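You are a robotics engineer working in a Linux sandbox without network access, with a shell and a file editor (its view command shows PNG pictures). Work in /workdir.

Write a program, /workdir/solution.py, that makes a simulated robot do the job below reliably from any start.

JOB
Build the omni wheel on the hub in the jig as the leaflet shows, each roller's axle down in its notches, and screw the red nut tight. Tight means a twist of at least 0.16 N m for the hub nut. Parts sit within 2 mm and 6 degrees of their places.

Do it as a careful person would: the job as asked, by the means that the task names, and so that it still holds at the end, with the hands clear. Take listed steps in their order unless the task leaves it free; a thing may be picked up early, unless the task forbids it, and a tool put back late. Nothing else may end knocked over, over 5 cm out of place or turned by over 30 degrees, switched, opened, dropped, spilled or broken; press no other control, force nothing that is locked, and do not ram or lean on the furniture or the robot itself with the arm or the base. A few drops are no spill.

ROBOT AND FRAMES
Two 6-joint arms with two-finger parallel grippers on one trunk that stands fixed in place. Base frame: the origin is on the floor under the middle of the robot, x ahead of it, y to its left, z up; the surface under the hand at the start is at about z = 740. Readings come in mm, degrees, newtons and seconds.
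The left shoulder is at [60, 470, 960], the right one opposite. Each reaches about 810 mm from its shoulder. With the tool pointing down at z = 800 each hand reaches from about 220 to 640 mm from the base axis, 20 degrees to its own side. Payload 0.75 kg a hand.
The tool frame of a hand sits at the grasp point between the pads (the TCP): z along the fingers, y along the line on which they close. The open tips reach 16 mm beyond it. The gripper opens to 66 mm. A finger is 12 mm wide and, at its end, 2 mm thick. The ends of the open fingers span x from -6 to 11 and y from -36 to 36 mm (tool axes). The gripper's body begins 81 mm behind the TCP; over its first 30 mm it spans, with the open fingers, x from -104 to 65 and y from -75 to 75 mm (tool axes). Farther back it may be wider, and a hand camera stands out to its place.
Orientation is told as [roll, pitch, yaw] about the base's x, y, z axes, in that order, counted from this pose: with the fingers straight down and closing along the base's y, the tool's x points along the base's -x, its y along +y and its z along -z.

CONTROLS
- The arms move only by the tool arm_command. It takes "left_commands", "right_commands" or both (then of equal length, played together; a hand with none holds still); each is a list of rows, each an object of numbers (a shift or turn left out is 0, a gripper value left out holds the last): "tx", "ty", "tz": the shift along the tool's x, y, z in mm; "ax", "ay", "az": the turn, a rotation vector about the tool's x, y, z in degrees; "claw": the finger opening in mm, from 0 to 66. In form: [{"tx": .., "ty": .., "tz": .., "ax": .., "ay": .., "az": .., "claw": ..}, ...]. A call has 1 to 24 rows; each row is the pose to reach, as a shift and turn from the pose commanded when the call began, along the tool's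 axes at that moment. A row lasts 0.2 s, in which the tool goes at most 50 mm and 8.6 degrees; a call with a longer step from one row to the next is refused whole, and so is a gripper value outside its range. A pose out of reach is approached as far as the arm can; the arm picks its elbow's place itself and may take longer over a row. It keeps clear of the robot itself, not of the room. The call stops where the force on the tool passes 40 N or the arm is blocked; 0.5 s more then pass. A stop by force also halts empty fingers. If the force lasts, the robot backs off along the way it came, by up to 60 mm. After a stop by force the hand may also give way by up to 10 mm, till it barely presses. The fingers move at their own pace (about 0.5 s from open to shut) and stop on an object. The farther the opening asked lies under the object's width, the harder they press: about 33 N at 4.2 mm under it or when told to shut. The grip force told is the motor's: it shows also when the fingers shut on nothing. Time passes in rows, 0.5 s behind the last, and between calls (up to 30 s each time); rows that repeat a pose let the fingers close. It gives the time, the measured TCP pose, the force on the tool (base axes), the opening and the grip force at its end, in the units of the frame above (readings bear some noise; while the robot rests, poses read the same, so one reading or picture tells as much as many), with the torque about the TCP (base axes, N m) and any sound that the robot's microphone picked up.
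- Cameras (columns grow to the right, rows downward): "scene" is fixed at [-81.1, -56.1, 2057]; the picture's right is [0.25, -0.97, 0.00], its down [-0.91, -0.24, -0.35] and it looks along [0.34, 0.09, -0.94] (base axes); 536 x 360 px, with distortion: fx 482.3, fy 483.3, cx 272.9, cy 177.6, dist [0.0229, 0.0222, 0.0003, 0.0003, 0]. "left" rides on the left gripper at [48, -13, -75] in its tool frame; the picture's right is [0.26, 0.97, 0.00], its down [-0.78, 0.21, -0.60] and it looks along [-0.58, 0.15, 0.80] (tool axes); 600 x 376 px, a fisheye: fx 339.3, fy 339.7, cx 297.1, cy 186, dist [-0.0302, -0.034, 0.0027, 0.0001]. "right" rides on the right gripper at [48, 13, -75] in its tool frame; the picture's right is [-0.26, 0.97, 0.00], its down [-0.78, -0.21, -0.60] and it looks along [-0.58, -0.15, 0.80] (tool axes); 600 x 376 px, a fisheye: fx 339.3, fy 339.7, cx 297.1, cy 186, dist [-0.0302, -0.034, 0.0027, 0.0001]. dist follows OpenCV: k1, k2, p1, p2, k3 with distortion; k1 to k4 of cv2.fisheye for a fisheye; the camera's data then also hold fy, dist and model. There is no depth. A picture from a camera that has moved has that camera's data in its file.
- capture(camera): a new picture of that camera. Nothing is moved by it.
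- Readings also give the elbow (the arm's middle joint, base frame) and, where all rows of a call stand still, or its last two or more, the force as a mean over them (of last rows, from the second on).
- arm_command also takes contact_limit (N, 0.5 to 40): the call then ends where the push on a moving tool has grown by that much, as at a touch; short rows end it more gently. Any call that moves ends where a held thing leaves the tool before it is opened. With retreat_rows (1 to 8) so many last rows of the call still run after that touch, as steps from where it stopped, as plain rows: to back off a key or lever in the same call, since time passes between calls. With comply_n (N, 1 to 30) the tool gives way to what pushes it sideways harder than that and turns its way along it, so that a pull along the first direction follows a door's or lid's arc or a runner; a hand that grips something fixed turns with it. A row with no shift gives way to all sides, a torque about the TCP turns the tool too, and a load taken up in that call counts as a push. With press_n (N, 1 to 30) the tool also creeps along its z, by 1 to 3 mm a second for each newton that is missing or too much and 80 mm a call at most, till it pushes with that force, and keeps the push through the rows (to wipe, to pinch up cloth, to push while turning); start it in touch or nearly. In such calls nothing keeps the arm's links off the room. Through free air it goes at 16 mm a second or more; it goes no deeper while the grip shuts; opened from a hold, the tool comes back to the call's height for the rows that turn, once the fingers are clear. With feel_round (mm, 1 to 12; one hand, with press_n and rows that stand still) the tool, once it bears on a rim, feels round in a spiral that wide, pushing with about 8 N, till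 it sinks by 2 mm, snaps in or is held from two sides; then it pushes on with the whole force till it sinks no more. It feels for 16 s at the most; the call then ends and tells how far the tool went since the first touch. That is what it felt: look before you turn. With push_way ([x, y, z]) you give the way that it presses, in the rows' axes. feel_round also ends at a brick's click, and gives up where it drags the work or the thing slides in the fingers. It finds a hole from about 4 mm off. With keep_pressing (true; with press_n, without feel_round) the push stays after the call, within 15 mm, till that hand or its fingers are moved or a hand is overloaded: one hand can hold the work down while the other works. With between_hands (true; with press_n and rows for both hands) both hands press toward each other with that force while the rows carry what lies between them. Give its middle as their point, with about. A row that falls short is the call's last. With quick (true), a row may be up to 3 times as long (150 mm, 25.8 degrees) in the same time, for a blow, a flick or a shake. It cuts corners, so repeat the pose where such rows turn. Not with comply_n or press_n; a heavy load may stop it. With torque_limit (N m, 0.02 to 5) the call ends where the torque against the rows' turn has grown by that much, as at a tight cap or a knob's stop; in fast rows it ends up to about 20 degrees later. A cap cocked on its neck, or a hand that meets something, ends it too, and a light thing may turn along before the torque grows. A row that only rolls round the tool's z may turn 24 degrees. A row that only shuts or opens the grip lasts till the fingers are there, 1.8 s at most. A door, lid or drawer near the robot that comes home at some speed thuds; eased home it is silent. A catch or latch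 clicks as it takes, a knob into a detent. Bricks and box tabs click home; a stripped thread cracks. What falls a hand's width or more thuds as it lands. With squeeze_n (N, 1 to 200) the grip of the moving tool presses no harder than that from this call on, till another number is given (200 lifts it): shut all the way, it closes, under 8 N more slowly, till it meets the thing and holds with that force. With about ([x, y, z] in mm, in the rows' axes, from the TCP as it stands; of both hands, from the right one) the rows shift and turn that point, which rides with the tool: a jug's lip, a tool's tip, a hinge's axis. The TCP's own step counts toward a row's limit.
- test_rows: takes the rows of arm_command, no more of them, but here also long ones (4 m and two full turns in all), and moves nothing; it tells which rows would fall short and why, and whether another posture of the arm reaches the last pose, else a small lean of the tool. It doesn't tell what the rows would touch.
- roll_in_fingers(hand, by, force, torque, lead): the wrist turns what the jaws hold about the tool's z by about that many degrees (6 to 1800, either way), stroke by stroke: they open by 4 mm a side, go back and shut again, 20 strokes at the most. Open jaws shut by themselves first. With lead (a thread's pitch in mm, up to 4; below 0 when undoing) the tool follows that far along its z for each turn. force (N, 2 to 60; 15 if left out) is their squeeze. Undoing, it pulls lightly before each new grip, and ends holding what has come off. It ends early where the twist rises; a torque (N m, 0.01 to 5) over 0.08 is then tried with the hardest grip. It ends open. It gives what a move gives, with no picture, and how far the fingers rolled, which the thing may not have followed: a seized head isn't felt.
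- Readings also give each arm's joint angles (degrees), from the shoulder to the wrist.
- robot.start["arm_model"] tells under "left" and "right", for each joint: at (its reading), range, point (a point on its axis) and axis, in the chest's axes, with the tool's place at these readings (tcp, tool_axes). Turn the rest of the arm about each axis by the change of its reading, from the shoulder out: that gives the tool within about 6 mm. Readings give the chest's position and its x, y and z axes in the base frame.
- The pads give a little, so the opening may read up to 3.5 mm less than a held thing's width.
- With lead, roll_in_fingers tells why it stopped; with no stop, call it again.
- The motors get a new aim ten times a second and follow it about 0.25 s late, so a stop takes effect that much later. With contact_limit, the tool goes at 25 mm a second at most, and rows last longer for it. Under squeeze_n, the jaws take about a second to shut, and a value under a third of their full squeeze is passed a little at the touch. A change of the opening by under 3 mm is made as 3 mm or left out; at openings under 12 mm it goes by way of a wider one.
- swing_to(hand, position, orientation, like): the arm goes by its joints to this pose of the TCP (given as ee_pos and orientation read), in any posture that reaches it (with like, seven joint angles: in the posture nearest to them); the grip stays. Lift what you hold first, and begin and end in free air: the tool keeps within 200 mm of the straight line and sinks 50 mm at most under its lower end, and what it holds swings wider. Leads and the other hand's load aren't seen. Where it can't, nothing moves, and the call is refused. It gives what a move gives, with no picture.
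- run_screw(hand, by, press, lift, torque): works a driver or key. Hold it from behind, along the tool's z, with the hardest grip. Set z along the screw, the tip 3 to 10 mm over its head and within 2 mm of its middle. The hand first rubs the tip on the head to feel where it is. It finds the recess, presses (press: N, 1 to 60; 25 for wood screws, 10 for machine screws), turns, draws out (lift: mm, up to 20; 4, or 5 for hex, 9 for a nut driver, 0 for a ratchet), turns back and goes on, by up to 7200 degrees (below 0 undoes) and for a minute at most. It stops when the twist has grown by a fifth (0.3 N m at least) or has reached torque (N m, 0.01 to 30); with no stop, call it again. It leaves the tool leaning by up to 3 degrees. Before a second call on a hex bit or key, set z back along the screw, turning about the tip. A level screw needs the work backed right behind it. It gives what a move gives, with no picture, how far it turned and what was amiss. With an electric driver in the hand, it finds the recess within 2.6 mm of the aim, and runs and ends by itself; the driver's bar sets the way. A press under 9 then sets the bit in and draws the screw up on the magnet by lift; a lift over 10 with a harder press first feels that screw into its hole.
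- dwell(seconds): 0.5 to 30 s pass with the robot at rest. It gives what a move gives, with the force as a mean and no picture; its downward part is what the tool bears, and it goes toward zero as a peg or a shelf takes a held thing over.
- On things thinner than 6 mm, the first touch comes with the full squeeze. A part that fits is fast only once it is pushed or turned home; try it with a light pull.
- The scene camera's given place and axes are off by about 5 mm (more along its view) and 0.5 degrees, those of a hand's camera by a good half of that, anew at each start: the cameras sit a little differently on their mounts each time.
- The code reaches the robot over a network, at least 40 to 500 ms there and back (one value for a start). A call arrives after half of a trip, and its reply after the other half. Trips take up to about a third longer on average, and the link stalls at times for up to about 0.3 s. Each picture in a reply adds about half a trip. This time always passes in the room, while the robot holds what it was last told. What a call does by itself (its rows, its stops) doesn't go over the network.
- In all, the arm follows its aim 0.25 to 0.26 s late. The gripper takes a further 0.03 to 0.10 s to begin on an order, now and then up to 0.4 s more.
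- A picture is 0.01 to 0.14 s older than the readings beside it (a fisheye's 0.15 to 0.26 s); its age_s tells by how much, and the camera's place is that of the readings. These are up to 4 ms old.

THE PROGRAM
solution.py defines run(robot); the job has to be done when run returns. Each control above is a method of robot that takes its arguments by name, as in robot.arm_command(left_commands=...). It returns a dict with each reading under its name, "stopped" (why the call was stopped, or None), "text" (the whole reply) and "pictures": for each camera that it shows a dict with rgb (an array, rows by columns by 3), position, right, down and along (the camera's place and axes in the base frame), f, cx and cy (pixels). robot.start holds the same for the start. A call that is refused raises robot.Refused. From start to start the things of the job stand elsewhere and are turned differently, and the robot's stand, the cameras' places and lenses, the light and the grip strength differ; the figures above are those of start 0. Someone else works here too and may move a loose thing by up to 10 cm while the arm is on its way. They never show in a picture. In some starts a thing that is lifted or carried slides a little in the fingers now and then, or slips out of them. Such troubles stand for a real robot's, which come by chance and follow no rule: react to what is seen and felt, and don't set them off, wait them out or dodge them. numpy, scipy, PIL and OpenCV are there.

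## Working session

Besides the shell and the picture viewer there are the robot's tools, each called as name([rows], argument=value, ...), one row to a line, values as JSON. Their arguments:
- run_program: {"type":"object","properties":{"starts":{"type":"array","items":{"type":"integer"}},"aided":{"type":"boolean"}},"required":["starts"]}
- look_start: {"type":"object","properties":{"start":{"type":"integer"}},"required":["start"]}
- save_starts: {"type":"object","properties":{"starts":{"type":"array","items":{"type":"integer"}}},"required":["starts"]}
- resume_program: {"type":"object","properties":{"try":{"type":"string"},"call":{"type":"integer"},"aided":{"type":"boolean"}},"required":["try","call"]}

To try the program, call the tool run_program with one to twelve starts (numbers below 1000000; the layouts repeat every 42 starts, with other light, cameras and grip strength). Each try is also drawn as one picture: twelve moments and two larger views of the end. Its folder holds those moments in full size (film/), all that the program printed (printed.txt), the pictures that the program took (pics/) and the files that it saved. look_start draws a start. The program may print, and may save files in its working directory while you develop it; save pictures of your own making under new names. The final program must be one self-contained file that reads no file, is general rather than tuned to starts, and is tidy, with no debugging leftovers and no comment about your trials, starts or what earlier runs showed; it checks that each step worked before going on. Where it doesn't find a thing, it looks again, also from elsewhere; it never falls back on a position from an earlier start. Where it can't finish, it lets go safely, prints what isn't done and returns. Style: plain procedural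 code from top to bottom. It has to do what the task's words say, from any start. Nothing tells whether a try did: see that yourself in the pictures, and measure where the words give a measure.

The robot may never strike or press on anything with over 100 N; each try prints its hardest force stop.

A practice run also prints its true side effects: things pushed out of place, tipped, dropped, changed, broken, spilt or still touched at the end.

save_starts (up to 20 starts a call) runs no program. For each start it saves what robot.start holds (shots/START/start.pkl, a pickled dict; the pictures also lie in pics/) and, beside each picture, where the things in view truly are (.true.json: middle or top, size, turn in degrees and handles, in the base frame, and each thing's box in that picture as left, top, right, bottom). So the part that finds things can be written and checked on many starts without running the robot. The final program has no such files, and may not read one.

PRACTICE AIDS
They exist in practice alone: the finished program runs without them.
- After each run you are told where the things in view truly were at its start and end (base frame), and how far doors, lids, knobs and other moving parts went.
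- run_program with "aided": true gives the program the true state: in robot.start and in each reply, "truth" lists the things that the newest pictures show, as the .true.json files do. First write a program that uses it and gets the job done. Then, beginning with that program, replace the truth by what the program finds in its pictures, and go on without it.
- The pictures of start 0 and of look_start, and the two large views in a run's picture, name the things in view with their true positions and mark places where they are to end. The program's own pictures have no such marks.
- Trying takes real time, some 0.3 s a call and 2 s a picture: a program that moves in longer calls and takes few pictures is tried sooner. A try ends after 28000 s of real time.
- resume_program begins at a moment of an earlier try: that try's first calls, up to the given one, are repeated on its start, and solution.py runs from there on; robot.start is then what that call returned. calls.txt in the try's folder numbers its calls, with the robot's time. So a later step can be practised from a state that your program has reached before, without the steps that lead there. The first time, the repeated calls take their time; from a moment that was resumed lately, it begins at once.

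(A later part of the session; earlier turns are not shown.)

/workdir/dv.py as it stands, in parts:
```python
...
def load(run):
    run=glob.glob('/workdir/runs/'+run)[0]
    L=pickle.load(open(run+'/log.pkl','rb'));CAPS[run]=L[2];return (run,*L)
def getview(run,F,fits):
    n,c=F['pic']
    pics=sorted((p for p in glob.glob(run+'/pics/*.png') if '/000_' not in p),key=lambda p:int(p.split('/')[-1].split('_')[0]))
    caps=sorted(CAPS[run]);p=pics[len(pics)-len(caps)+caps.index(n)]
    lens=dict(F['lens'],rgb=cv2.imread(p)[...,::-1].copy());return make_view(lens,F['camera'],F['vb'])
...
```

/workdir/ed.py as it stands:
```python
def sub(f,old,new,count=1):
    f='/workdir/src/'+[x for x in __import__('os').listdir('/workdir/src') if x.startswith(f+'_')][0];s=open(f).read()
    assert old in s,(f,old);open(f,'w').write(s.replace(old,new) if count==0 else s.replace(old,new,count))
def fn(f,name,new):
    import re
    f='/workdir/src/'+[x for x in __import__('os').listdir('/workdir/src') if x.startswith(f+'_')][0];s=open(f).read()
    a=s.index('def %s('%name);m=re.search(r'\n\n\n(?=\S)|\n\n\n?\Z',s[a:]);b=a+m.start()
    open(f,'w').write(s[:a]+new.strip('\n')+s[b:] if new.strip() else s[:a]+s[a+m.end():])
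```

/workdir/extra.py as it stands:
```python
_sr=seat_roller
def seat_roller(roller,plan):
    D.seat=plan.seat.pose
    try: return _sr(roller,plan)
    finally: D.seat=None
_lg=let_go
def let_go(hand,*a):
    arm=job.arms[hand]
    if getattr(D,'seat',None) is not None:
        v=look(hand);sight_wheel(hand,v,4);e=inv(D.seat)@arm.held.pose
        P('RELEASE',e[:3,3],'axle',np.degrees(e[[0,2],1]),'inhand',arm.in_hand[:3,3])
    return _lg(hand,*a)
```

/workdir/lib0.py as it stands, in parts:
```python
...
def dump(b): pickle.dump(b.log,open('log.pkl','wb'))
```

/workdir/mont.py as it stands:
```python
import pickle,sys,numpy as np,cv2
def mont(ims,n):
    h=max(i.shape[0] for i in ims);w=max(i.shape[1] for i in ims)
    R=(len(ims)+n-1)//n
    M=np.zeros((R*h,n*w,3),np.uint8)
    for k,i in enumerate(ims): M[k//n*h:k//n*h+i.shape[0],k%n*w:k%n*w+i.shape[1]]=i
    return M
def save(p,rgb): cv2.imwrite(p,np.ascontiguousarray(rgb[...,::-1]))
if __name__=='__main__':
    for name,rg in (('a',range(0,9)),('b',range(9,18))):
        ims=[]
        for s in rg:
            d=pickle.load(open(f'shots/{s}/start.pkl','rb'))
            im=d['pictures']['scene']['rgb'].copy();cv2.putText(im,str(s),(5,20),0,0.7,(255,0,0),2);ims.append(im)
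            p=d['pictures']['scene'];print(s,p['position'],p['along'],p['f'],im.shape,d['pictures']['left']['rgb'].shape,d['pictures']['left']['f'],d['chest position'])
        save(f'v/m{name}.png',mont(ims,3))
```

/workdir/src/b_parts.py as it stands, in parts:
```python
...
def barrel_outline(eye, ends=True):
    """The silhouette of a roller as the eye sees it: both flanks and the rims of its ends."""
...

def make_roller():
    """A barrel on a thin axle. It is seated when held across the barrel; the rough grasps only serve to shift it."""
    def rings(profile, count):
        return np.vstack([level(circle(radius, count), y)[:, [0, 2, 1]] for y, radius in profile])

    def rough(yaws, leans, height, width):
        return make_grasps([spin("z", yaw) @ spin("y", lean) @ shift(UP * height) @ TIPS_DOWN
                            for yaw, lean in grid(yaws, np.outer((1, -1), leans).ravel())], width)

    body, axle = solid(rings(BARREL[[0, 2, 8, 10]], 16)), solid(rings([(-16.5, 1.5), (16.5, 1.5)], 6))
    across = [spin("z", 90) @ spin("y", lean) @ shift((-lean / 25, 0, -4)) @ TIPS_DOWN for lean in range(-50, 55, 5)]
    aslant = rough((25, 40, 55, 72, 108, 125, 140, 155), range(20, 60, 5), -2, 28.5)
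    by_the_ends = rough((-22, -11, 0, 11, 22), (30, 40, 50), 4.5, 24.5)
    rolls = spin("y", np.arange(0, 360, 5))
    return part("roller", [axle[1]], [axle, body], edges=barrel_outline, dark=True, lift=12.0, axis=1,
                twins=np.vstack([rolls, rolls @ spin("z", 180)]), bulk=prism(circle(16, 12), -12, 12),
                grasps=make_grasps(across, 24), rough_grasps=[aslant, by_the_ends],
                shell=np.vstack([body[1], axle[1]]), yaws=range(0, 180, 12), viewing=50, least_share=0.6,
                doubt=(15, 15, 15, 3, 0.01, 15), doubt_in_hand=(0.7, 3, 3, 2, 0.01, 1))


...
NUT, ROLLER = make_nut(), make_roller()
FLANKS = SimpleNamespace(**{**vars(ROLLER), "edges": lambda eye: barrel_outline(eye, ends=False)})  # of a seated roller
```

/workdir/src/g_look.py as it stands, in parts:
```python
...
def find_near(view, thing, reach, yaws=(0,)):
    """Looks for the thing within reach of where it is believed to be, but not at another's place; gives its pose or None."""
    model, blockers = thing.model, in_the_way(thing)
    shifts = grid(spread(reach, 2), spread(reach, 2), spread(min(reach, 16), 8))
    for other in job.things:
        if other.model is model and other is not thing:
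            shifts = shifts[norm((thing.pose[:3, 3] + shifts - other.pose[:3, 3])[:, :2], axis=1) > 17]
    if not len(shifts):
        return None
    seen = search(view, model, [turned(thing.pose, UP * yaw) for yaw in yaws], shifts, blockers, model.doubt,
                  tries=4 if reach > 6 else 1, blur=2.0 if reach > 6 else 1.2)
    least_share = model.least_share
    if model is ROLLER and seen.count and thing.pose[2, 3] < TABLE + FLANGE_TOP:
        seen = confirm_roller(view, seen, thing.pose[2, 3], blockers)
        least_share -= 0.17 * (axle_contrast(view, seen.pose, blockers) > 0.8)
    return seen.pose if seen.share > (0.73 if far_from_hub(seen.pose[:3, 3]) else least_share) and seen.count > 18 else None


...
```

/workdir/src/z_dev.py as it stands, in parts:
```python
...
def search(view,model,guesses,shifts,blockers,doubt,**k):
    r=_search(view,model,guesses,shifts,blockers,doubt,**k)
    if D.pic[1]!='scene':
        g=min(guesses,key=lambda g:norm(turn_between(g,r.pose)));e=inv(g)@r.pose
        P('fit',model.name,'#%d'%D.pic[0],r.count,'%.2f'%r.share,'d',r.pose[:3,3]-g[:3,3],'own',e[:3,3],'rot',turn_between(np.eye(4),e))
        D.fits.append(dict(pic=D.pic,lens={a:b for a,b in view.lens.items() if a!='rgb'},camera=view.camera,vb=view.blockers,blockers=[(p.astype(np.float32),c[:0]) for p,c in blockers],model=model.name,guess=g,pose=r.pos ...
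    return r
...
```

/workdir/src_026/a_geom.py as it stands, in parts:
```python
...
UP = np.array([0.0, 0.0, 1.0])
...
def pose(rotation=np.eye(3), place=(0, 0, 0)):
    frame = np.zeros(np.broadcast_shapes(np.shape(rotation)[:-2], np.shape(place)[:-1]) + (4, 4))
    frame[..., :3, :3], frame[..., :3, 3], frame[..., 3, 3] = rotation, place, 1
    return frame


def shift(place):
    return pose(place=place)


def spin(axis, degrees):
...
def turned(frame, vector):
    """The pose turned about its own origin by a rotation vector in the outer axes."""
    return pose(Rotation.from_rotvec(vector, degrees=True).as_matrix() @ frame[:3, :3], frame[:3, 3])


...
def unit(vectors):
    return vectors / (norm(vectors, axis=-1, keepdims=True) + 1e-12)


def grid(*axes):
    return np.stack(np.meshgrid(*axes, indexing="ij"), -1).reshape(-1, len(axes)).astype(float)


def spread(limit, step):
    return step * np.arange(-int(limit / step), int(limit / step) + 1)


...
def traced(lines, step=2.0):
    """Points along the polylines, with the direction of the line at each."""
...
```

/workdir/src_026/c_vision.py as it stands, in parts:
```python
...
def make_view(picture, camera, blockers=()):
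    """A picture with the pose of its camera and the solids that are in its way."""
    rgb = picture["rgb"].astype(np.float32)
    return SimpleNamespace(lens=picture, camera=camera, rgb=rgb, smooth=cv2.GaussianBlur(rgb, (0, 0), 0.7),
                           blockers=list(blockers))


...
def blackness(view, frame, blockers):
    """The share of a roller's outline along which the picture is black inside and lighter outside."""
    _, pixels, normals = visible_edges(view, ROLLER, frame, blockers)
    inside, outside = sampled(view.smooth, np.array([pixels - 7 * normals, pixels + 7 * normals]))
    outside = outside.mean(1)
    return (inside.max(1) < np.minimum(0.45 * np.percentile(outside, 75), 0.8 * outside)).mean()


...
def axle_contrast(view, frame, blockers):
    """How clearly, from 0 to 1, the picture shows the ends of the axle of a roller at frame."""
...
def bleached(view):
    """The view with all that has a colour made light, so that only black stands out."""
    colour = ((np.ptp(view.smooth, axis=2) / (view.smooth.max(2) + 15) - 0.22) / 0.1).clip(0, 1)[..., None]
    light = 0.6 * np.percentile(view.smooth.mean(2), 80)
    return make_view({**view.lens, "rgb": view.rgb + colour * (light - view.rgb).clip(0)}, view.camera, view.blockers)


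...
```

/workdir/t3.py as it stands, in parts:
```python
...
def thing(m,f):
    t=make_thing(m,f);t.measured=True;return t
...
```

```bash
cd /workdir && python3 - <<'E'
import json,glob,pickle
for s in range(32):
    f=glob.glob(f'shots/{s}/pics/*scene*.true.json') or glob.glob(f'shots/{s}/*scene*.true.json')
    T=json.load(open(f[0]))
    T=T if isinstance(T,list) else T.get('things',T)
    for t in T:
        if t.get('tilt',0)>1 : print(s,{k:v for k,v in t.items() if k!='box'})
E
cat t6.py | head -30; cat t3.py | head -30
```

```text
0 {'name': 'rubber roller', 'centre': [576.0, 162.0, 752.0], 'size': [24.0, 33.0, 24.0], 'yaw': 13.0, 'tilt': 56, 'foot_top_z': [735.0, 768.0]}
0 {'name': 'red plug', 'centre': [486.0, -391.0, 746.0], 'size': [17.0, 13.0, 45.0], 'yaw': -90.0, 'tilt': 90, 'foot_top_z': [740.0, 753.0]}
0 {'name': 'red plug', 'centre': [486.0, -439.0, 746.0], 'size': [17.0, 13.0, 45.0], 'yaw': -90.0, 'tilt': 90, 'foot_top_z': [740.0, 753.0]}
1 {'name': 'red plug', 'centre': [536.0, -441.0, 746.0], 'size': [17.0, 13.0, 45.0], 'yaw': -90.0, 'tilt': 90, 'foot_top_z': [740.0, 753.0]}
2 {'name': 'red plug', 'centre': [486.0, -491.0, 746.0], 'size': [17.0, 13.0, 45.0], 'yaw': -90.0, 'tilt': 90, 'foot_top_z': [740.0, 753.0]}
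2 {'name': 'black plug', 'centre': [487.0, -596.0, 746.0], 'size': [17.0, 13.0, 46.0], 'yaw': -90.0, 'tilt': 90, 'foot_top_z': [740.0, 753.0]}
3 {'name': 'rubber roller', 'centre': [504.0, -115.0, 752.0], 'size': [24.0, 33.0, 24.0], 'yaw': -77.0, 'tilt': 34, 'foot_top_z': [735.0, 768.0]}
4 {'name': 'red plug', 'centre': [486.0, -591.0, 746.0], 'size': [17.0, 13.0, 45.0], 'yaw': -90.0, 'tilt': 90, 'foot_top_z': [740.0, 753.0]}
6 {'name': 'rubber roller', 'centre': [527.0, 191.0, 752.0], 'size': [24.0, 33.0, 24.0], 'yaw': -101.0, 'tilt': 99, 'foot_top_z': [738.0, 766.0]}
6 {'name': 'red plug', 'centre': [536.0, -291.0, 746.0], 'size': [17.0, 13.0, 45.0], 'yaw': -90.0, 'tilt': 90, 'foot_top_z': [740.0, 753.0]}
6 {'name': 'red plug', 'centre': [536.0, -339.0, 746.0], 'size': [17.0, 13.0, 45.0], 'yaw': -90.0, 'tilt': 90, 'foot_top_z': [740.0, 753.0]}
7 {'name': 'rubber roller', 'centre': [518.0, 192.0, 761.0], 'size': [24.0, 33.0, 24.0], 'yaw': 170.0, 'tilt': 16, 'foot_top_z': [745.0, 778.0]}
8 {'name': 'rubber roller', 'centre': [366.0, 195.0, 761.0], 'size': [24.0, 33.0, 24.0], 'yaw': 24.0, 'tilt': 56, 'foot_top_z': [744.0, 777.0]}
8 {'name': 'rubber roller', 'centre': [461.0, 244.0, 761.0], 'size': [24.0, 33.0, 24.0], 'yaw': -73.0, 'tilt': 11, 'foot_top_z': [747.0, 775.0]}
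8 {'name': 'red plug', 'centre': [436.0, -341.0, 746.0], 'size': [17.0, 13.0, 45.0], 'yaw': -90.0, 'tilt': 90, 'foot_top_z': [740.0, 753.0]}
9 {'name': 'rubber roller', 'centre': [636.0, 30.0, 752.0], 'size': [24.0, 33.0, 24.0], 'yaw': -84.0, 'tilt': 34, 'foot_top_z': [735.0, 768.0]}
9 {'name': 'rubber roller', 'centre': [466.0, 68.0, 752.0], 'size': [24.0, 33.0, 24.0], 'yaw': 88.0, 'tilt': 145, 'foot_top_z': [735.0, 769.0]}
9 {'name': 'rubber roller', 'centre': [621.0, 3.0, 752.0], 'size': [24.0, 33.0, 24.0], 'yaw': 24.0, 'tilt': 11, 'foot_top_z': [738.0, 766.0]}
10 {'name': 'rubber roller', 'centre': [361.0, 354.0, 752.0], 'size': [24.0, 33.0, 24.0], 'yaw': -156.0, 'tilt': 79, 'foot_top_z': [738.0, 766.0]}
11 {'name': 'red plug', 'centre': [537.0, -391.0, 746.0], 'size': [17.0, 13.0, 45.0], 'yaw': -90.0, 'tilt': 90, 'foot_top_z': [740.0, 753.0]}
12 {'name': 'rubber roller', 'centre': [525.0, 177.0, 753.0], 'size': [24.0, 33.0, 24.0], 'yaw': -5.0, 'tilt': 43, 'foot_top_z': [734.0, 772.0]}
12 {'name': 'rubber roller', 'centre': [649.0, 195.0, 752.0], 'size': [24.0, 33.0, 24.0], 'yaw': 172.0, 'tilt': 169, 'foot_top_z': [738.0, 766.0]}
12 {'name': 'red plug', 'centre': [536.0, -341.0, 746.0], 'size': [17.0, 13.0, 45.0], 'yaw': -90.0, 'tilt': 90, 'foot_top_z': [740.0, 753.0]}
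13 {'name': 'rubber roller', 'centre': [571.0, 222.0, 761.0], 'size': [24.0, 33.0, 24.0], 'yaw': 93.0, 'tilt': 32, 'foot_top_z': [744.0, 777.0]}
14 {'name': 'rubber roller', 'centre': [375.0, -150.0, 752.0], 'size': [24.0, 33.0, 24.0], 'yaw': 131.0, 'tilt': 169, 'foot_top_z': [738.0, 766.0]}
14 {'name': 'rubber roller', 'centre': [558.0, 57.0, 752.0], 'size': [24.0, 33.0, 24.0], 'yaw': -131.0, 'tilt': 169, 'foot_top_z': [738.0, 766.0]}
14 {'name': 'rubber roller', 'centre': [538.0, -141.0, 752.0], 'size': [24.0, 33.0, 24.0], 'yaw': 144.0, 'tilt': 169, 'foot_top_z': [738.0, 766.0]}
14 {'name': 'red plug', 'centre': [536.0, -641.0, 746.0], 'size': [17.0, 13.0, 45.0], 'yaw': -90.0, 'tilt': 90, 'foot_top_z': [740.0, 753.0]}
15 {'name': 'rubber roller', 'centre': [562.0, 151.0, 752.0], 'size': [24.0, 33.0, 24.0], 'yaw': 72.0, 'tilt': 169, 'foot_top_z': [738.0, 766.0]}
17 {'name': 'rubber roller', 'centre': [342.0, 199.0, 752.0], 'size': [24.0, 33.0, 24.0], 'yaw': -11.0, 'tilt': 112, 'foot_top_z': [736.0, 768.0]}
18 {'name': 'rubber roller', 'centre': [521.0, 177.0, 755.0], 'size': [24.0, 33.0, 24.0], 'yaw': -115.0, 'tilt': 71, 'foot_top_z': [732.0, 778.0]}
18 {'name': 'red plug', 'centre': [436.0, -391.0, 746.0], 'size': [17.0, 13.0, 45.0], 'yaw': -90.0, 'tilt': 90, 'foot_top_z': [740.0, 753.0]}
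19 {'name': 'rubber roller', 'centre': [390.0, 249.0, 752.0], 'size': [24.0, 33.0, 24.0], 'yaw': -90.0, 'tilt': 169, 'foot_top_z': [738.0, 766.0]}
19 {'name': 'rubber roller', 'centre': [300.0, 214.0, 761.0], 'size': [24.0, 33.0, 24.0], 'yaw': -18.0, 'tilt': 11, 'foot_top_z': [747.0, 775.0]}
19 {'name': 'rubber roller', 'centre': [342.0, 120.0, 761.0], 'size': [24.0, 33.0, 24.0], 'yaw': -141.0, 'tilt': 79, 'foot_top_z': [747.0, 775.0]}
19 {'name': 'rubber roller', 'centre': [449.0, 83.0, 761.0], 'size': [24.0, 33.0, 24.0], 'yaw': 82.0, 'tilt': 11, 'foot_top_z': [747.0, 775.0]}
21 {'name': 'rubber roller', 'centre': [254.0, 201.0, 752.0], 'size': [24.0, 33.0, 24.0], 'yaw': -171.0, 'tilt': 124, 'foot_top_z': [735.0, 768.0]}
21 {'name': 'red plug', 'centre': [487.0, -391.0, 746.0], 'size': [17.0, 13.0, 45.0], 'yaw': -90.0, 'tilt': 90, 'foot_top_z': [740.0, 753.0]}
23 {'name': 'rubber roller', 'centre': [407.0, -6.0, 752.0], 'size': [24.0, 33.0, 24.0], 'yaw': -42.0, 'tilt': 124, 'foot_top_z': [735.0, 768.0]}
23 {'name': 'red plug', 'centre': [486.0, -491.0, 746.0], 'size': [17.0, 13.0, 45.0], 'yaw': -90.0, 'tilt': 90, 'foot_top_z': [740.0, 753.0]}
24 {'name': 'red plug', 'centre': [486.0, -391.0, 746.0], 'size': [17.0, 13.0, 45.0], 'yaw': -90.0, 'tilt': 90, 'foot_top_z': [740.0, 753.0]}
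25 {'name': 'rubber roller', 'centre': [535.0, 14.0, 754.0], 'size': [24.0, 33.0, 24.0], 'yaw': 8.0, 'tilt': 29, 'foot_top_z': [734.0, 774.0]}
26 {'name': 'rubber roller', 'centre': [385.0, 146.0, 761.0], 'size': [24.0, 33.0, 24.0], 'yaw': -11.0, 'tilt': 11, 'foot_top_z': [747.0, 775.0]}
27 {'name': 'rubber roller', 'centre': [538.0, 159.0, 761.0], 'size': [24.0, 33.0, 24.0], 'yaw': 4.0, 'tilt': 11, 'foot_top_z': [747.0, 775.0]}
27 {'name': 'rubber roller', 'centre': [576.0, 201.0, 761.0], 'size': [24.0, 33.0, 24.0], 'yaw': 116.0, 'tilt': 79, 'foot_top_z': [747.0, 775.0]}
29 {'name': 'red plug', 'centre': [536.0, -341.0, 746.0], 'size': [17.0, 13.0, 45.0], 'yaw': -90.0, 'tilt': 90, 'foot_top_z': [740.0, 753.0]}
30 {'name': 'rubber roller', 'centre': [441.0, 97.0, 755.0], 'size': [24.0, 33.0, 24.0], 'yaw': -1.0, 'tilt': 96, 'foot_top_z': [733.0, 776.0]}
30 {'name': 'rubber roller', 'centre': [404.0, -117.0, 752.0], 'size': [24.0, 33.0, 24.0], 'yaw': -146.0, 'tilt': 56, 'foot_top_z': [735.0, 768.0]}
30 {'name': 'rubber roller', 'centre': [425.0, 72.0, 752.0], 'size': [24.0, 33.0, 24.0], 'yaw': -9.0, 'tilt': 11, 'foot_top_z': [738.0, 766.0]}
31 {'name': 'red plug', 'centre': [486.0, -391.0, 746.0], 'size': [17.0, 13.0, 45.0], 'yaw': -90.0, 'tilt': 90, 'foot_top_z': [740.0, 753.0]}
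from dv import *
import json
def thing(m,f):
    t=make_thing(m,f);t.measured=True;return t
def setup(s):
    T={}
    for c in ('scene','left','right'):
        for t in json.load(open(f'shots/{s}/pics/000_{c}.true.json'))['things']: T[(t['name'],tuple(t['centre']))]=t
    job.arms={h:SimpleNamespace(turn=np.eye(3),offset=np.zeros(3),held=None,parked=False) for h in HANDS}
    job.things=[];job.fixtures=[prism(oblong(900,900),540,740)]
    for (n,c),t in T.items():
        m={'wheel hub':HUB,'notched plate':NOTCHED,'star plate':STAR,'hub nut':NUT,'rubber roller':ROLLER}.get(n)
        if m: job.things.append(thing(m,shift((c[0],c[1],c[2] if m is ROLLER else 740))@spin('z',t['yaw'])))
        if n=='parts board': job.fixtures+=solids_at(shift((c[0],c[1],740))@spin('z',t['yaw']),[prism(oblong(65,130),-20,9)])
g=lambda m:[t for t in job.things if t.model is m]
if __name__=='__main__':
  for s in map(int,sys.argv[1:]):
    setup(s);job.hub=hub=g(HUB)[0];pl=g(NOTCHED)[0];R=g(ROLLER);keep=list(job.things);out=[]
    for r in R:
        row=[]
        for mode in range(3):
            job.things=list(keep);old=pl.pose
            if mode>=1: pl.pose=hub.pose@shift(UP*31.8)
            if mode==2: job.things=[t for t in keep if t.model is not ROLLER or t is r]
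            row.append(pick_cost(r) if behind_hub(r) else 0);pl.pose=old
        if max(row)>9: out.append(f"{r.pose[:2,3]} hub+{(r.pose-hub.pose)[:2,3]} d{min(norm((r.pose[:3,3]-SHOULDERS[h])[:2]) for h in HANDS):.0f} start/plate/alone {np.round(row)}")
    print(s,len(R),*out,sep='\n   ' if out else ' ')
from dv import *
import json
rng=np.random.default_rng(0)
def thing(m,f):
    t=make_thing(m,f);t.measured=True;return t
for s in map(int,sys.argv[1:]):
    T={}
    for c in ('scene','left','right'):
        for t in json.load(open(f'shots/{s}/pics/000_{c}.true.json'))['things']: T[(t['name'],tuple(t['centre']))]=t
    job.arms={h:SimpleNamespace(turn=Rotation.from_rotvec(unit(rng.normal(size=3))*5,degrees=True).as_matrix(),offset=rng.normal(size=3)*6,held=None,parked=False) for h in HANDS}
    job.things=[];job.fixtures=[prism(oblong(900,900),540,740)]
    for (n,c),t in T.items():
        m={'wheel hub':HUB,'notched plate':NOTCHED,'star plate':STAR,'hub nut':NUT,'rubber roller':ROLLER}.get(n)
        if m: job.things.append(thing(m,shift((c[0],c[1],c[2] if m is ROLLER else 740))@spin('z',t['yaw'])))
        if n=='parts board': job.fixtures+=solids_at(shift((c[0],c[1],740))@spin('z',t['yaw']),[prism(oblong(65,130),-20,9)])
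    hub=[t for t in job.things if t.model is HUB][0];hx,hy=hub.pose[:2,3];o=f'{s} hub {hx:.0f},{hy:.0f}: ';t0=time.time()
    def room():
        R=np.minimum(np.minimum(MAP[...,0]-(hx-220),hx+185-MAP[...,0]),np.minimum(hy+370-MAP[...,1],MAP[...,1]-(hy-380)))
        for t in job.things:
            if t.pose[2,3]<765: R=np.minimum(R,norm(MAP-t.pose[:2,3],axis=2)-{'roller':14,'nut':16}.get(t.model.name,60))
        job.room=np.minimum(R,np.maximum(abs(MAP[...,0]-hx+10)-130,abs(MAP[...,1]-hy-175)-65))
    def do(t,seats):
        global o
        for k in range(3):
            room();p=plan_move(t,seats);o+=f"{p.hand[0]}{p.cost+(p.seat.urgency if p.seat else 0):.0f}"+('>' if not p.seat else ' ')+(' [%s y%.0f d%s] '%(t.pose[:3,3].round(),np.degrees(np.arctan2(t.pose[1,0],t.pose[0,0])),[round(norm((t.pose[:3,3]-SHOULDERS[h])[:2])) for h in HANDS]) if p.cost>14 else '')
            if p.seat: t.pose=p.seat.pose;return p.seat
            t.pose=p.spot;t.moves+=1
    g=lambda m:[t for t in job.things if t.model is m]
    b=g(NOTCHED)[0];do(b,[make_seat(b,hub.pose@shift(UP*31.8),2)]);o+='| '
    F=[b.pose@spin('z',45*k)@shift(SEAT) for k in range(8)];R=g(ROLLER);job.things+=(ghost:=[thing(ROLLER,f) for f in F])
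```

```bash
cd /workdir && nproc && cat > mkdb.py <<'E'
from dv import *
DB=[]
for r in sorted(glob.glob('runs/02[2-9]*')+glob.glob('runs/03*')):
    if not glob.glob(r+'/log.pkl'): continue
    run,fits,moves,truth=load(r[5:])
    try: hub=[t for n in sorted(truth) if truth[n] for t in truth[n] if t['name']=='wheel hub'][0]['centre'];off=np.array(hub[:2])-[F for F in fits if F['model']=='hub'][0]['guess'][:2,3]
    except: continue
    done=set()
    for F in fits:
        if F['doubt'][0]!=15 or F['model']!='roller' or F['guess'][2,3]>771 or F['pic'][0] in done: continue
        done.add(F['pic'][0])
        T=[t for t in truth[F['pic'][0]] or [] if t['name']=='rubber roller' and t['centre'][2]<770]
        c=np.array([t['centre'][:2] for t in T]).reshape(-1,2)-off
        try: v=getview(run,F,fits)
        except Exception as e: continue
        DB.append(dict(run=run[14:],n=F['pic'][0],lens=v.lens,camera=F['camera'],vb=F['vb'],B=F['blockers'],guess=F['guess'],c=c,T=T,share=F['share'],pose=F['pose']))
print(len(DB));pickle.dump(DB,open('db.pkl','wb'))
d=np.array([norm(e['c']-e['guess'][:2,3],axis=1).min() if len(e['c']) else 999 for e in DB]);print(np.histogram(d,[0,5,10,15,20,25,30,40,60,1000])[0])
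E
python3 mkdb.py; ls -la db.pkl
```

```text
2
814
[554 111   3   5   0   0   0   1 140]
-rw-r--r-- 1 agent agent 556270313 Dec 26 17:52 db.pkl
```

```bash
cd /workdir && cat > e41.py <<'E'
from dv import *
from multiprocessing import Pool
cv2.setNumThreads(1)
DB=pickle.load(open('db.pkl','rb'))
def details(eye):
    across=1.5*unit(np.cross((0,1,0),eye))
    axle=[np.outer((11.2,16.2),(0,end,0))+side*across for end in (1,-1) for side in (1,-1)]
    return tuple(np.vstack(pair) for pair in zip(barrel_outline(eye),traced(axle,1.2)))
FULL=SimpleNamespace(**{**vars(ROLLER),'edges':details,'dark':False})
def one(i):
    e=DB[i];v=make_view(e['lens'],e['camera'],e['vb']);B=e['B'];t0=time.time()
    g=shift(e['guess'][:3,3])
    G=np.array([g@spin('z',y)@spin('x',t) for t,ys in ((0,range(0,180,15)),(28,range(0,360,20)),(56,range(0,360,20))) for y in ys])
    s=search(v,FULL,G,grid(spread(30,2),spread(30,2),spread(16,8)),B,(15,15,15,15,.01,15),tries=8,blur=2.0)
    D=norm(e['c']-s.pose[:2,3],axis=1) if len(e['c']) else np.array([999.]);d0=norm(e['c']-e['guess'][:2,3],axis=1).min() if len(e['c']) else 999
    ye=(np.degrees(np.arctan2(-s.pose[0,1],s.pose[1,1]))-e['T'][D.argmin()]['yaw']+90)%180-90 if d0<22 else 0
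    return i,d0,D.min(),e['share'],s.share,s.count,axle_contrast(v,s.pose,B) if s.count else 0,ye,np.degrees(np.arcsin(abs(s.pose[2,1]))),s.pose[2,3]-g[2,3],norm((s.pose-e['pose'])[:2,3]),time.time()-t0
if __name__=='__main__':
    rng=np.random.default_rng(0);I=[]
    for i,e in enumerate(DB):
        d0=norm(e['c']-e['guess'][:2,3],axis=1).min() if len(e['c']) else 999
        if (d0>22 and rng.random()<.35) or (d0<22 and (e['share']<.7 or rng.random()<.05)): I.append(i)
    print(len(I))
    R=np.array(Pool(2).map(one,I));np.save('r41.npy',R)
    print('run n | d0 d old new count axle yawerr tilt dz dold t')
    for r in R[R[:,1]<22]: print(DB[int(r[0])]['run'],DB[int(r[0])]['n'],' '.join('%.2f'%x if abs(x)<1.01 else '%.0f'%x for x in r[1:]))
    N=R[R[:,1]>22];print('neg');print(np.percentile(N[:,[3,4,6]],[0,50,80,90,95,100],axis=0))
    for r in N[N[:,4]>.55]: print(DB[int(r[0])]['run'],DB[int(r[0])]['n'],' '.join('%.2f'%x if abs(x)<1.01 else '%.0f'%x for x in r[1:]))
E
OMP_NUM_THREADS=1 timeout 570 python3 e41.py
```

```text
109
run n | d0 d old new count axle yawerr tilt dz dold t
022_start1 76 4 3 1.00 0.96 69 1.00 0.71 0.37 0.15 0.06 1
022_start1 122 4 3 0.97 0.87 66 1.00 3 6 -2 0.87 1
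022_start1 237 4 4 0.92 0.89 64 1.00 -2 0.32 -0.50 0.02 1
022_start1 275 3 6 1.00 0.91 69 1.00 -0.32 2 -1 0.04 1.01
022_start1 408 2 2 0.97 0.97 68 1.00 -0.05 1 -0.03 0.03 1.00
022_start1 448 5 3 0.42 0.96 73 1.00 0.89 0.77 -2 7 1
022_start4 117 0.40 1 1.00 0.92 66 1.00 2 3 0.56 0.26 1
022_start4 320 3 4 1.00 0.88 63 1.00 -2 2 -1 0.06 1
022_start4 363 0.76 1 1.00 0.93 67 1.00 -0.52 2 -1.01 0.08 1
022_start6 25 5 5 0.98 0.89 64 1.00 3 1 -2 0.07 0.99
022_start6 114 4 5 0.98 0.89 68 1.00 -0.69 1 3 0.05 1
022_start9 326 2 2 1.00 0.94 66 1.00 0.65 2 -0.28 0.04 1
024_start27 203 4 0.40 1.00 0.94 68 1.00 -0.25 1 0.06 0.08 0.97
024_start9 106 3 4 0.97 0.94 66 1.00 1.01 0.20 -0.26 0.07 0.99
024_start9 467 3 7 0.67 0.76 55 0.77 -11 11 2 4 1
024_start9 475 3 7 0.64 0.75 54 1.00 -9 11 2 1 1
025_start13 54 17 10 0.95 0.89 68 1.00 0.53 2 -4 0.05 1
025_start17 99 6 7 0.67 0.79 60 1.00 3 8 -8 5 1
025_start17 381 3 9 0.52 0.65 47 0.83 74 31 19 19 0.99
025_start17 388 4 2 0.66 0.86 65 1.00 1 3 -0.75 2 0.97
025_start17 391 2 12 0.55 0.65 47 1.00 66 29 16 3 1.00
025_start17 398 4 2 0.66 0.86 65 1.00 1 3 -0.55 4 0.98
025_start17 400 5 4 0.64 0.86 65 1.00 -0.85 2 -9 4 0.94
025_start17 402 7 37 0.61 0.82 51 0.39 -65 73 19 31 0.92
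025_start17 419 3 1 0.64 0.82 62 1.00 1 4 -3 9 0.96
025_start17 437 3 1 0.60 0.71 54 1.00 2 2 -0.53 3 0.96
025_start58 181 4 4 1.00 0.89 64 1.00 2 1 -0.09 0.02 0.98
025_start9 313 2 2 1.00 0.96 73 1.00 2 0.64 -0.51 0.48 0.97
025_start9 387 3 5 0.62 0.67 29 0.26 -5 7 -9 33 0.99
028_start17 97 4 5 0.68 0.78 59 1.00 3 1 2 4 0.99
028_start17 99 5 7 0.62 0.74 59 1.00 4 10 2 5 1.00
028_start17 101 7 8 0.66 0.89 68 1.00 2 4 2 4 1
028_start17 103 8 8 0.69 0.73 57 1.00 2 4 0.31 3 1
028_start17 165 1 1 1.00 0.90 63 1.00 2 1 -0.12 0.02 1
028_start9 23 2 11 0.36 1.00 18 0.50 50 50 -1 36 0.97
029_start13 154 5 9 0.58 0.83 63 1.00 -2 2 -2 3 1
029_start13 156 9 7 0.56 0.63 44 0.64 -0.74 22 3 0.20 1
029_start13 193 7 8 1.00 0.92 68 1.00 -2 3 7 0.10 0.99
029_start26 21 0.94 6 1.00 0.93 74 1.00 0.66 0.65 0.70 0.25 1
029_start5 257 2 2 0.98 0.90 63 1.00 0.44 0.60 -0.31 0.06 1
029_start5 331 4 4 0.53 0.70 52 0.32 -14 31 -17 2 1
029_start7 378 0.68 0.93 1.00 0.95 70 0.93 0.98 2 1 0.16 1
029_start8 145 4 2 1.00 0.88 63 1.00 -1 2 -3 0.11 1
029_start8 361 8 3 0.61 0.67 47 1.00 -5 1 -2 11 1
029_start8 363 3 2 0.53 0.80 56 1.00 -5 1 0.49 5 1
029_start8 365 3 4 0.66 0.68 48 1.00 -3 1 -1 12 1
029_start8 391 4 2 0.56 0.81 57 1.00 -5 1 1 0.17 1
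029_start8 393 4 13 0.52 0.71 50 0.58 -27 48 14 4 0.99
031_start10 321 5 1 1.00 0.86 64 1.00 2 2 -2 0.05 1
031_start11 294 1 8 0.58 0.56 40 0.18 77 62 6 1 1
031_start11 429 3 2 1.00 0.90 65 1.00 -1 1 -2 0.04 1
031_start12 303 3 3 1.00 0.96 67 1.00 0.33 0.63 0.22 0.03 1
031_start12 358 1 4 1.00 0.93 65 1.00 -1 0.37 -0.40 0.04 1
031_start14 21 2 2 0.00 0.00 0.00 0.00 49 0.00 0.00 0.00 0.07
031_start15 250 4 4 1.00 0.82 62 1.00 -3 3 -0.51 0.09 1.00
031_start18 291 4 4 0.39 0.88 63 0.95 58 37 2 2 0.99
031_start18 393 4 5 0.44 0.90 65 0.80 55 38 0.88 2 0.98
031_start18 421 4 5 0.40 0.89 64 1.00 52 42 2 1 1.01
031_start19 233 4 6 1.00 0.89 64 1.00 0.02 0.43 0.10 0.01 1
031_start8 343 8 3 0.48 0.85 61 1.00 -5 0.90 1 3 0.98
031_start8 377 8 3 0.53 0.88 65 1.00 -5 0.14 0.67 7 1
031_start8 411 8 3 0.44 0.83 60 1.00 -5 0.41 0.86 5 0.99
neg
[[0.04 0.   0.  ]
 [0.53 0.59 0.28]
 [0.65 0.65 0.61]
 [0.76 0.68 0.88]
 [0.83 0.75 1.  ]
 [0.98 0.9  1.  ]]
022_start4 451 557 546 0.50 0.63 44 1.00 0.00 6 -14 2 1
022_start4 453 557 576 0.55 0.59 47 0.43 0.00 31 -4 11 1
022_start4 461 566 553 0.53 0.64 48 0.82 0.00 21 -9 6 0.99
022_start4 469 560 566 0.47 0.59 45 0.56 0.00 23 -20 10 1
022_start4 471 560 583 0.56 0.57 43 0.55 0.00 38 -10 12 1.01
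022_start4 481 571 589 0.56 0.59 44 0.62 0.00 17 -13 13 1.00
022_start4 499 573 559 0.52 0.65 47 0.84 0.00 12 -7 2 0.98
022_start9 487 613 615 0.73 0.62 46 0.34 0.00 10 -16 0.66 1
022_start9 497 616 615 0.68 0.60 42 0.22 0.00 19 -2 6 1
022_start9 512 618 612 0.58 0.64 49 0.53 0.00 6 -3 16 1
022_start9 530 604 604 0.66 0.58 49 0.34 0.00 72 -8 3 1
022_start9 578 605 627 0.60 0.64 49 0.50 0.00 13 -10 4 1
022_start9 581 625 608 0.74 0.55 42 0.22 0.00 13 16 33 0.96
022_start9 584 603 598 0.61 0.61 44 0.44 0.00 57 -30 2 1
022_start9 614 601 612 0.61 0.70 38 0.14 0.00 34 -34 6 0.96
022_start9 620 613 603 0.84 0.81 17 0.50 0.00 54 -19 3 0.42
024_start9 427 612 610 0.79 0.64 56 0.24 0.00 59 -8 6 0.93
024_start9 445 615 610 0.65 0.66 49 0.37 0.00 4 -17 2 1
024_start9 505 575 565 0.81 0.68 50 0.09 0.00 15 -26 16 0.98
025_start17 424 694 713 0.50 0.68 49 0.63 0.00 13 16 38 0.97
025_start17 446 704 713 0.62 0.60 43 0.90 0.00 10 -8 52 0.96
025_start17 450 324 327 0.42 0.60 43 0.58 0.00 63 10 25 0.96
025_start17 454 694 726 0.52 0.69 51 0.87 0.00 2 24 49 0.93
025_start58 130 42 2 0.98 0.90 63 1.00 0.00 1 4 0.03 0.95
028_start13 536 402 410 0.58 0.61 43 0.09 0.00 20 4 32 0.97
028_start13 544 381 349 0.56 0.62 45 0.11 0.00 48 -3 23 0.97
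029_start5 377 415 418 0.87 0.76 58 0.08 0.00 3 0.69 7 1
031_start8 425 188 176 0.53 0.67 35 0.05 0.00 1.00 -10 37 0.99
```

```bash
cd /workdir && cp -r src src_031 && python3 - <<'E'
exec(open('ed.py').read())
sub('b','''def make_roller():
''','''def roller_outline(eye):
    """The silhouette of the barrel and of the ends of its axle."""
    across = 1.5 * unit(np.cross((0, 1, 0), eye))
    axle = [np.outer((11.2, 16.2), (0, end, 0)) + side * across for end in (1, -1) for side in (1, -1)]
    return [np.vstack(pair) for pair in zip(barrel_outline(eye), traced(axle, 1.2))]


def make_roller():
''')
sub('b','''  # of a seated roller
''','''  # of a seated roller
WHOLE_ROLLER = SimpleNamespace(**{**vars(ROLLER), "edges": roller_outline, "dark": False, "doubt": (15, 15, 15, 15, 0.01, 15)})
''')
fn('c','confirm_roller','''def search_any_roller(view, guess, shifts, blockers):
    """Looks for a roller that may lean on something, stand on its end or be lighter than its ground."""
    turns = grid(spread(90, 15), [0], spread(90, 15))
    guesses = guess @ pose(Rotation.from_rotvec(turns[norm(turns, axis=1) < 92], degrees=True).as_matrix())
    return search(view, WHOLE_ROLLER, guesses[abs(guesses[:, 2, 1]) < 0.88], shifts, blockers, WHOLE_ROLLER.doubt, tries=8)


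def confirm_roller(view, first, guess, shifts, blockers):
    """The best fit of a roller, if a first one leaves doubt; its outline is nearly square, and dark neighbours blur it."""
    def merit(seen):
        axle = axle_contrast(view, seen.pose, blockers)
        if seen.count <= 18 or axle < 0.45 or blackness(view, seen.pose, blockers) < (0.3 if axle > 0.7 else 0.78):
            return 0.0
        return seen.share + 0.4 * axle - 0.008 * abs((seen.pose - guess)[2, 3])

    if merit(first) > 1.2:
        return first
    whole, sight = search_any_roller(view, guess, shifts, blockers), first.pose[:3, 3] - view.camera[:3, 3]
    fits = [first, whole] if whole.share > 0.72 else [first]
    for picture in (view, bleached(view)):
        for yaw, rise in grid((0, 90), (-8, 0, 8)):
            start = shift(sight * (rise + (guess - first.pose)[2, 3]) / sight[2]) @ first.pose
            fits.append(search(picture, ROLLER, [turned(start, UP * (yaw + more)) for more in spread(30, 10)],
                               grid(spread(5, 1), spread(5, 1), [0]), blockers, ROLLER.doubt, tries=1, blur=1.0))
    best = max(fits, key=merit)
    return best if merit(best) else SimpleNamespace(pose=first.pose, count=0, share=0.0)
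''')
sub('g','confirm_roller(view, seen, thing.pose[2, 3], blockers)','confirm_roller(view, seen, thing.pose, shifts, blockers)')
E
cat > e42.py <<'E'
from dv import *
from multiprocessing import Pool
cv2.setNumThreads(1)
DB=pickle.load(open('db.pkl','rb'))
def one(i):
    e=DB[i];v=make_view(e['lens'],e['camera'],e['vb']);B=e['B'];t0=time.time()
    g=shift(e['guess'][:3,3]);S=grid(spread(30,2),spread(30,2),spread(16,8))
    f=search(v,ROLLER,[turned(g,UP*y) for y in ROLLER.yaws],S,B,ROLLER.doubt)
    s=confirm_roller(v,f,g,S,B) if f.count else f
    D=norm(e['c']-s.pose[:2,3],axis=1) if len(e['c']) else np.array([999.]);d0=norm(e['c']-e['guess'][:2,3],axis=1).min() if len(e['c']) else 999
    ye=(np.degrees(np.arctan2(-s.pose[0,1],s.pose[1,1]))-e['T'][D.argmin()]['yaw'])%180-90 if d0<22 else 0
    ax=axle_contrast(v,s.pose,B) if s.count else 0
    return i,d0,D.min(),f.share,s.share,s.count,ax,blackness(v,s.pose,B) if s.count else 0,ye,np.degrees(np.arcsin(abs(s.pose[2,1]))),s.pose[2,3]-g[2,3],time.time()-t0,s.share>.6-.17*(ax>.8) and s.count>18
if __name__=='__main__':
    I=[i for i,e in enumerate(DB) if e['share']<.85 or not len(e['c']) or norm(e['c']-e['guess'][:2,3],axis=1).min()>22]
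    print(len(I))
    R=np.array(Pool(2).map(one,I));np.save('r42.npy',R)
    print('run n | d0 d old new count axle black yawerr tilt dz t ok')
    p=lambda r:print(DB[int(r[0])]['run'],DB[int(r[0])]['n'],' '.join('%.2f'%x if 0<x<1 else '%.0f'%x for x in r[1:]))
    for r in R[R[:,1]<22]: p(r)
    print('neg')
    for r in R[(R[:,1]>22)&(R[:,-1]>0)]: p(r)
E
OMP_NUM_THREADS=1 timeout 570 python3 e42.py
```

```text
200
run n | d0 d old new count axle black yawerr tilt dz t ok
022_start1 448 5 3 1 1 62 1 1 89 1 -1 0.38 1
022_start3 73 2 5 0.77 0.79 49 1 0.92 90 0.79 -2 3 1
022_start9 642 1 1 0.75 0.84 59 1 0.98 -85 5 -2 3 1
022_start9 644 9 3 0.78 0.84 59 1 1 -85 5 -6 3 1
022_start9 646 3 3 0.80 0.86 55 1 0.92 -89 0.45 -1 3 1
024_start9 451 0.35 4 0.77 0.88 56 1 0.95 -88 0.48 -1 3 1
024_start9 457 0.35 3 0.78 0.83 53 1 0.95 -88 0.24 -2 3 1
024_start9 459 9 4 0.75 0.86 55 1 0.95 -87 1 -6 3 1
024_start9 465 0.35 3 0.80 0.83 53 1 0.95 -88 0.03 -2 3 1
024_start9 467 3 4 0.78 0.88 56 1 0.95 -88 0.46 -0 3 1
024_start9 473 0.35 3 0.80 0.81 58 1 0.97 -86 4 -2 3 1
024_start9 475 3 4 0.77 0.92 59 0.98 0.95 -89 0.18 -0 3 1
024_start9 487 0.35 4 0.73 0.86 55 1 0.95 -89 0.27 -1 3 1
025_start17 97 4 5 0.82 0.89 55 1 0.81 -86 3 -1 4 1
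025_start17 99 6 7 0.82 0.81 65 1 0.84 -89 3 -7 4 1
025_start17 101 6 5 0.68 0.95 59 1 0.79 -85 4 -1 3 1
025_start17 381 3 11 0.55 0.47 30 0.93 0.66 -87 0.98 5 3 1
025_start17 388 4 2 0.66 0.95 59 1 0.82 -87 4 -3 3 1
025_start17 391 2 14 0.60 0.66 42 0.77 0.64 -87 0.66 13 3 1
025_start17 398 4 2 0.66 0.84 64 1 0.81 -89 3 -1 3 1
025_start17 400 5 4 0.76 0.86 65 1 0.79 89 2 -9 3 1
025_start17 402 7 3 0.71 0.94 50 1 0.58 -89 3 -17 3 1
025_start17 419 3 1 0.64 0.82 62 1 0.45 -89 4 -3 3 1
025_start17 437 3 1 0.60 0.81 50 1 0.48 -88 3 -2 3 1
025_start9 21 0.93 3 0.96 0.96 44 0.96 0.93 -89 0.41 -2 0.27 1
025_start9 387 3 17 0.79 0.47 25 1 0.72 45 2 0.56 3 1
025_start9 389 11 4 0.53 0.81 57 1 0.92 -85 0.44 -2 3 1
025_start9 391 4 4 0.81 0.84 54 0.88 0.86 -89 0.40 -1 3 1
028_start13 340 0.95 7 0.89 0.89 48 1 0.94 -89 0.92 5 0.29 1
028_start17 97 4 5 0.68 0.85 53 1 0.77 -84 2 -0 3 1
028_start17 99 5 8 0.76 0.73 47 1 0.58 -86 5 -1 3 1
028_start17 101 7 8 0.73 0.88 56 1 0.81 -87 2 3 3 1
028_start17 103 8 8 0.76 0.88 67 1 0.77 -87 2 -1 3 1
028_start9 21 0.91 2 0.56 0.90 63 1 0.89 -85 3 0.06 3 1
028_start9 23 2 7 0.72 0.72 26 0.50 0.86 -62 0.34 -4 3 1
028_start9 27 2 10 1 0.46 22 1 1 -86 1.00 4 3 1
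028_start9 476 7 7 0.84 0.84 54 1 0.97 88 0.75 0.60 0.32 1
029_start13 154 5 9 0.61 0.92 57 1 0.79 89 2 -2 3 1
029_start13 156 9 8 0.84 0.84 54 1 0.83 89 0.45 0.82 0.36 1
029_start5 331 4 5 0.48 0 0 0 0 61 0.34 -22 3 0
029_start7 253 5 2 0.74 0.88 67 1 1 -90 14 -2 3 1
029_start8 361 8 3 0.61 0.68 42 1 0.73 87 0.56 -1 3 1
029_start8 363 3 2 0.53 0.80 56 1 0.56 85 1 0.50 3 1
029_start8 365 3 4 0.65 0.74 53 0.99 0.76 87 2 -0 3 1
029_start8 379 8 3 0.73 0.77 54 1 0.71 85 1 -3 3 1
029_start8 389 8 4 0.71 0.71 44 1 0.71 86 1 -2 3 1
029_start8 391 4 2 0.53 0.81 57 1 0.56 86 1 1 3 1
029_start8 393 4 4 0.56 0.76 55 1 0.76 87 1 -1 3 1
031_start10 428 0.28 2 0.75 0 0 0 0 86 0.59 6 3 0
031_start10 432 0.31 2 0.80 0.89 47 0.50 0.88 86 4 5 3 1
031_start11 294 1 3 0.58 0.73 45 1 0.77 90 0.06 -1 4 1
031_start12 247 2 3 0.89 0.89 55 1 0.97 81 0.32 -2 0.39 1
031_start14 21 2 2 0 0 0 0 0 -41 0 0 0.04 0
031_start18 291 4 3 0.39 0.86 62 0.93 0.94 -33 40 2 3 1
031_start18 393 4 5 0.44 0.89 64 0.90 0.94 -37 39 0.92 3 1
031_start18 421 4 5 0.40 0.88 63 0.89 0.94 -37 40 1 3 1
031_start8 343 8 3 0.48 0.85 61 1 0.53 85 0.80 0.96 3 1
031_start8 377 8 3 0.53 0.88 65 1 0.52 85 0.03 0.77 3 1
031_start8 411 8 3 0.44 0.85 61 1 0.52 85 0.06 0.65 3 1
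neg
022_start4 443 496 525 0.56 0.58 36 0.95 0.39 0 1 -13 3 1
022_start4 445 525 545 0.63 0.58 36 1 0.32 0 3 -24 3 1
022_start4 447 543 556 0.53 0.53 33 1 0.39 0 0.52 -29 3 1
022_start4 449 543 556 0.72 0.53 33 1 0.44 0 0.45 -10 3 1
022_start4 451 557 546 0.56 0.58 36 1 0.47 0 0.45 -14 3 1
022_start4 453 557 565 0.48 0.50 31 1 0.37 0 1 -4 3 1
022_start4 455 568 556 0.68 0.53 33 1 0.48 0 1 -8 3 1
022_start4 459 556 563 0.58 0.50 31 1 0.40 0 0.64 -5 3 1
022_start4 461 566 552 0.60 0.61 38 1 0.40 0 1 -6 3 1
022_start4 463 550 553 0.56 0.44 28 0.92 0.33 0 0.77 -15 3 1
022_start4 465 550 557 0.55 0.50 31 1 0.37 0 0.54 -3 3 1
022_start4 467 560 560 0.55 0.50 31 1 0.44 0 0.91 -1 3 1
022_start4 471 560 571 0.61 0.48 30 0.99 0.42 0 0.55 1 3 1
022_start4 473 571 549 0.58 0.58 36 1 0.44 0 0.16 -11 3 1
022_start4 475 562 555 0.53 0.46 26 0.95 0.32 0 0.68 -11 3 1
022_start4 477 562 568 0.61 0.52 32 1 0.39 0 0.09 -3 3 1
022_start4 479 571 552 0.60 0.60 37 1 0.37 0 0.45 -8 3 1
022_start4 481 571 576 0.55 0.53 34 0.88 0.45 0 3 -2 3 1
022_start4 483 576 562 0.53 0.55 34 1 0.44 0 0.83 -2 3 1
022_start4 485 576 582 0.63 0.52 32 0.86 0.44 0 0.50 4 3 1
022_start4 487 582 561 0.58 0.52 32 0.97 0.35 0 0.54 2 3 1
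022_start4 489 564 553 0.55 0.55 34 1 0.45 0 0.34 -25 3 1
022_start4 491 564 571 0.60 0.48 30 0.89 0.52 0 0.40 0.46 3 1
022_start4 493 571 555 0.60 0.60 37 1 0.47 0 0.40 -4 3 1
022_start4 495 567 548 0.55 0.50 31 1 0.44 0 0.02 -18 3 1
022_start4 497 567 573 0.58 0.58 36 1 0.50 0 0.34 -6 3 1
022_start4 499 573 560 0.61 0.56 35 1 0.40 0 1 -7 3 1
022_start9 487 613 616 0.73 0.69 43 1 0.42 0 3 8 3 1
025_start58 130 42 2 0.98 0.98 61 1 1 0 0.75 4 0.27 1
```

```bash
cd /workdir && python3 mk.py 9 13 runs/031_start18/ck9.pkl && grep -n "^36[5-7]" runs/031_start18/calls.txt | cut -c1-100
```

```text
365:365 441.3 s arm_command
366:366 441.4 s capture
367:367 447.0 s arm_command
```

resume_program(try="031_start18", call=366, aided=true)

```text
start 18: the program ran to its end; ended at 1026 s after 343 calls; force stops 0; side effects: none; picture: runs/032_start18/film.png
truly, at the start (base frame, mm): notched plate middle [262.0, -247.0, 747.0], turned 108.0 degrees; star plate middle [437.0, -224.0, 748.0], turned 27.0 degrees; rubber roller middle [427.0, 96.0, 752.0], turned -115.0 degrees; rubber roller middle [469.0, -44.0, 752.0], turned -150.0 degrees; rubber roller middle [406.0, -57.0, 752.0], turned -143.0 degrees; rubber roller middle [271.0, 296.0, 752.0], turned -119.0 degrees; rubber roller middle [297.0, 53.0, 752.0], turned -72.0 degrees; rubber roller middle [303.0, 106.0, 752.0], turned -109.0 degrees; rubber roller middle [330.0, 171.0, 761.0], turned -21.0 degrees; rubber roller middle [521.0, 177.0, 755.0], turned -115.0 degrees; hub nut middle [344.0, -108.0, 747.0], turned 145.0 degrees; wheel hub middle [390.0, 30.0, 782.0], turned -90.0 degrees; parts board middle [380.0, 205.0, 746.0], turned -90.0 degrees; leaflet middle [685.0,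 56.0, 873.0], turned -99.0 degrees; red plug middle [436.0, -391.0, 746.0], turned -90.0 degrees; red lead middle [343.0, -415.0, 743.0]
truly, at the end (base frame, mm): notched plate middle [390.0, 30.0, 779.0], turned 0.0 degrees; star plate middle [390.0, 30.0, 795.0], turned 0.0 degrees; rubber roller middle [355.0, 66.0, 784.0], turned 135.0 degrees; rubber roller middle [390.0, -20.0, 784.0], turned 90.0 degrees; rubber roller middle [340.0, 29.0, 784.0], turned 180.0 degrees; rubber roller middle [390.0, 80.0, 784.0], turned -90.0 degrees; rubber roller middle [355.0, -6.0, 784.0], turned 45.0 degrees; rubber roller middle [440.0, 30.0, 784.0], turned -180.0 degrees; rubber roller middle [425.0, 65.0, 784.0], turned 45.0 degrees; rubber roller middle [425.0, -5.0, 784.0], turned 134.0 degrees; hub nut middle [390.0, 30.0, 812.0], turned -143.0 degrees; black lead middle [338.0, -520.0, 743.0]; red lead middle [343.0, -415.0, 743.0]; black plug middle [437.0, -544.0, 746.0], turned -90.0 degrees; black plug middle [437.0, -496.0, 746.0], turned -90.0 degrees; red plug middle [436.0, -439.0, 746.0], turned -90.0 degrees
ck 10 call 483 t 658
ck 11 call 530 t 707
ck 12 call 707 t 1018
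ck 13 call 709 t 1026
```

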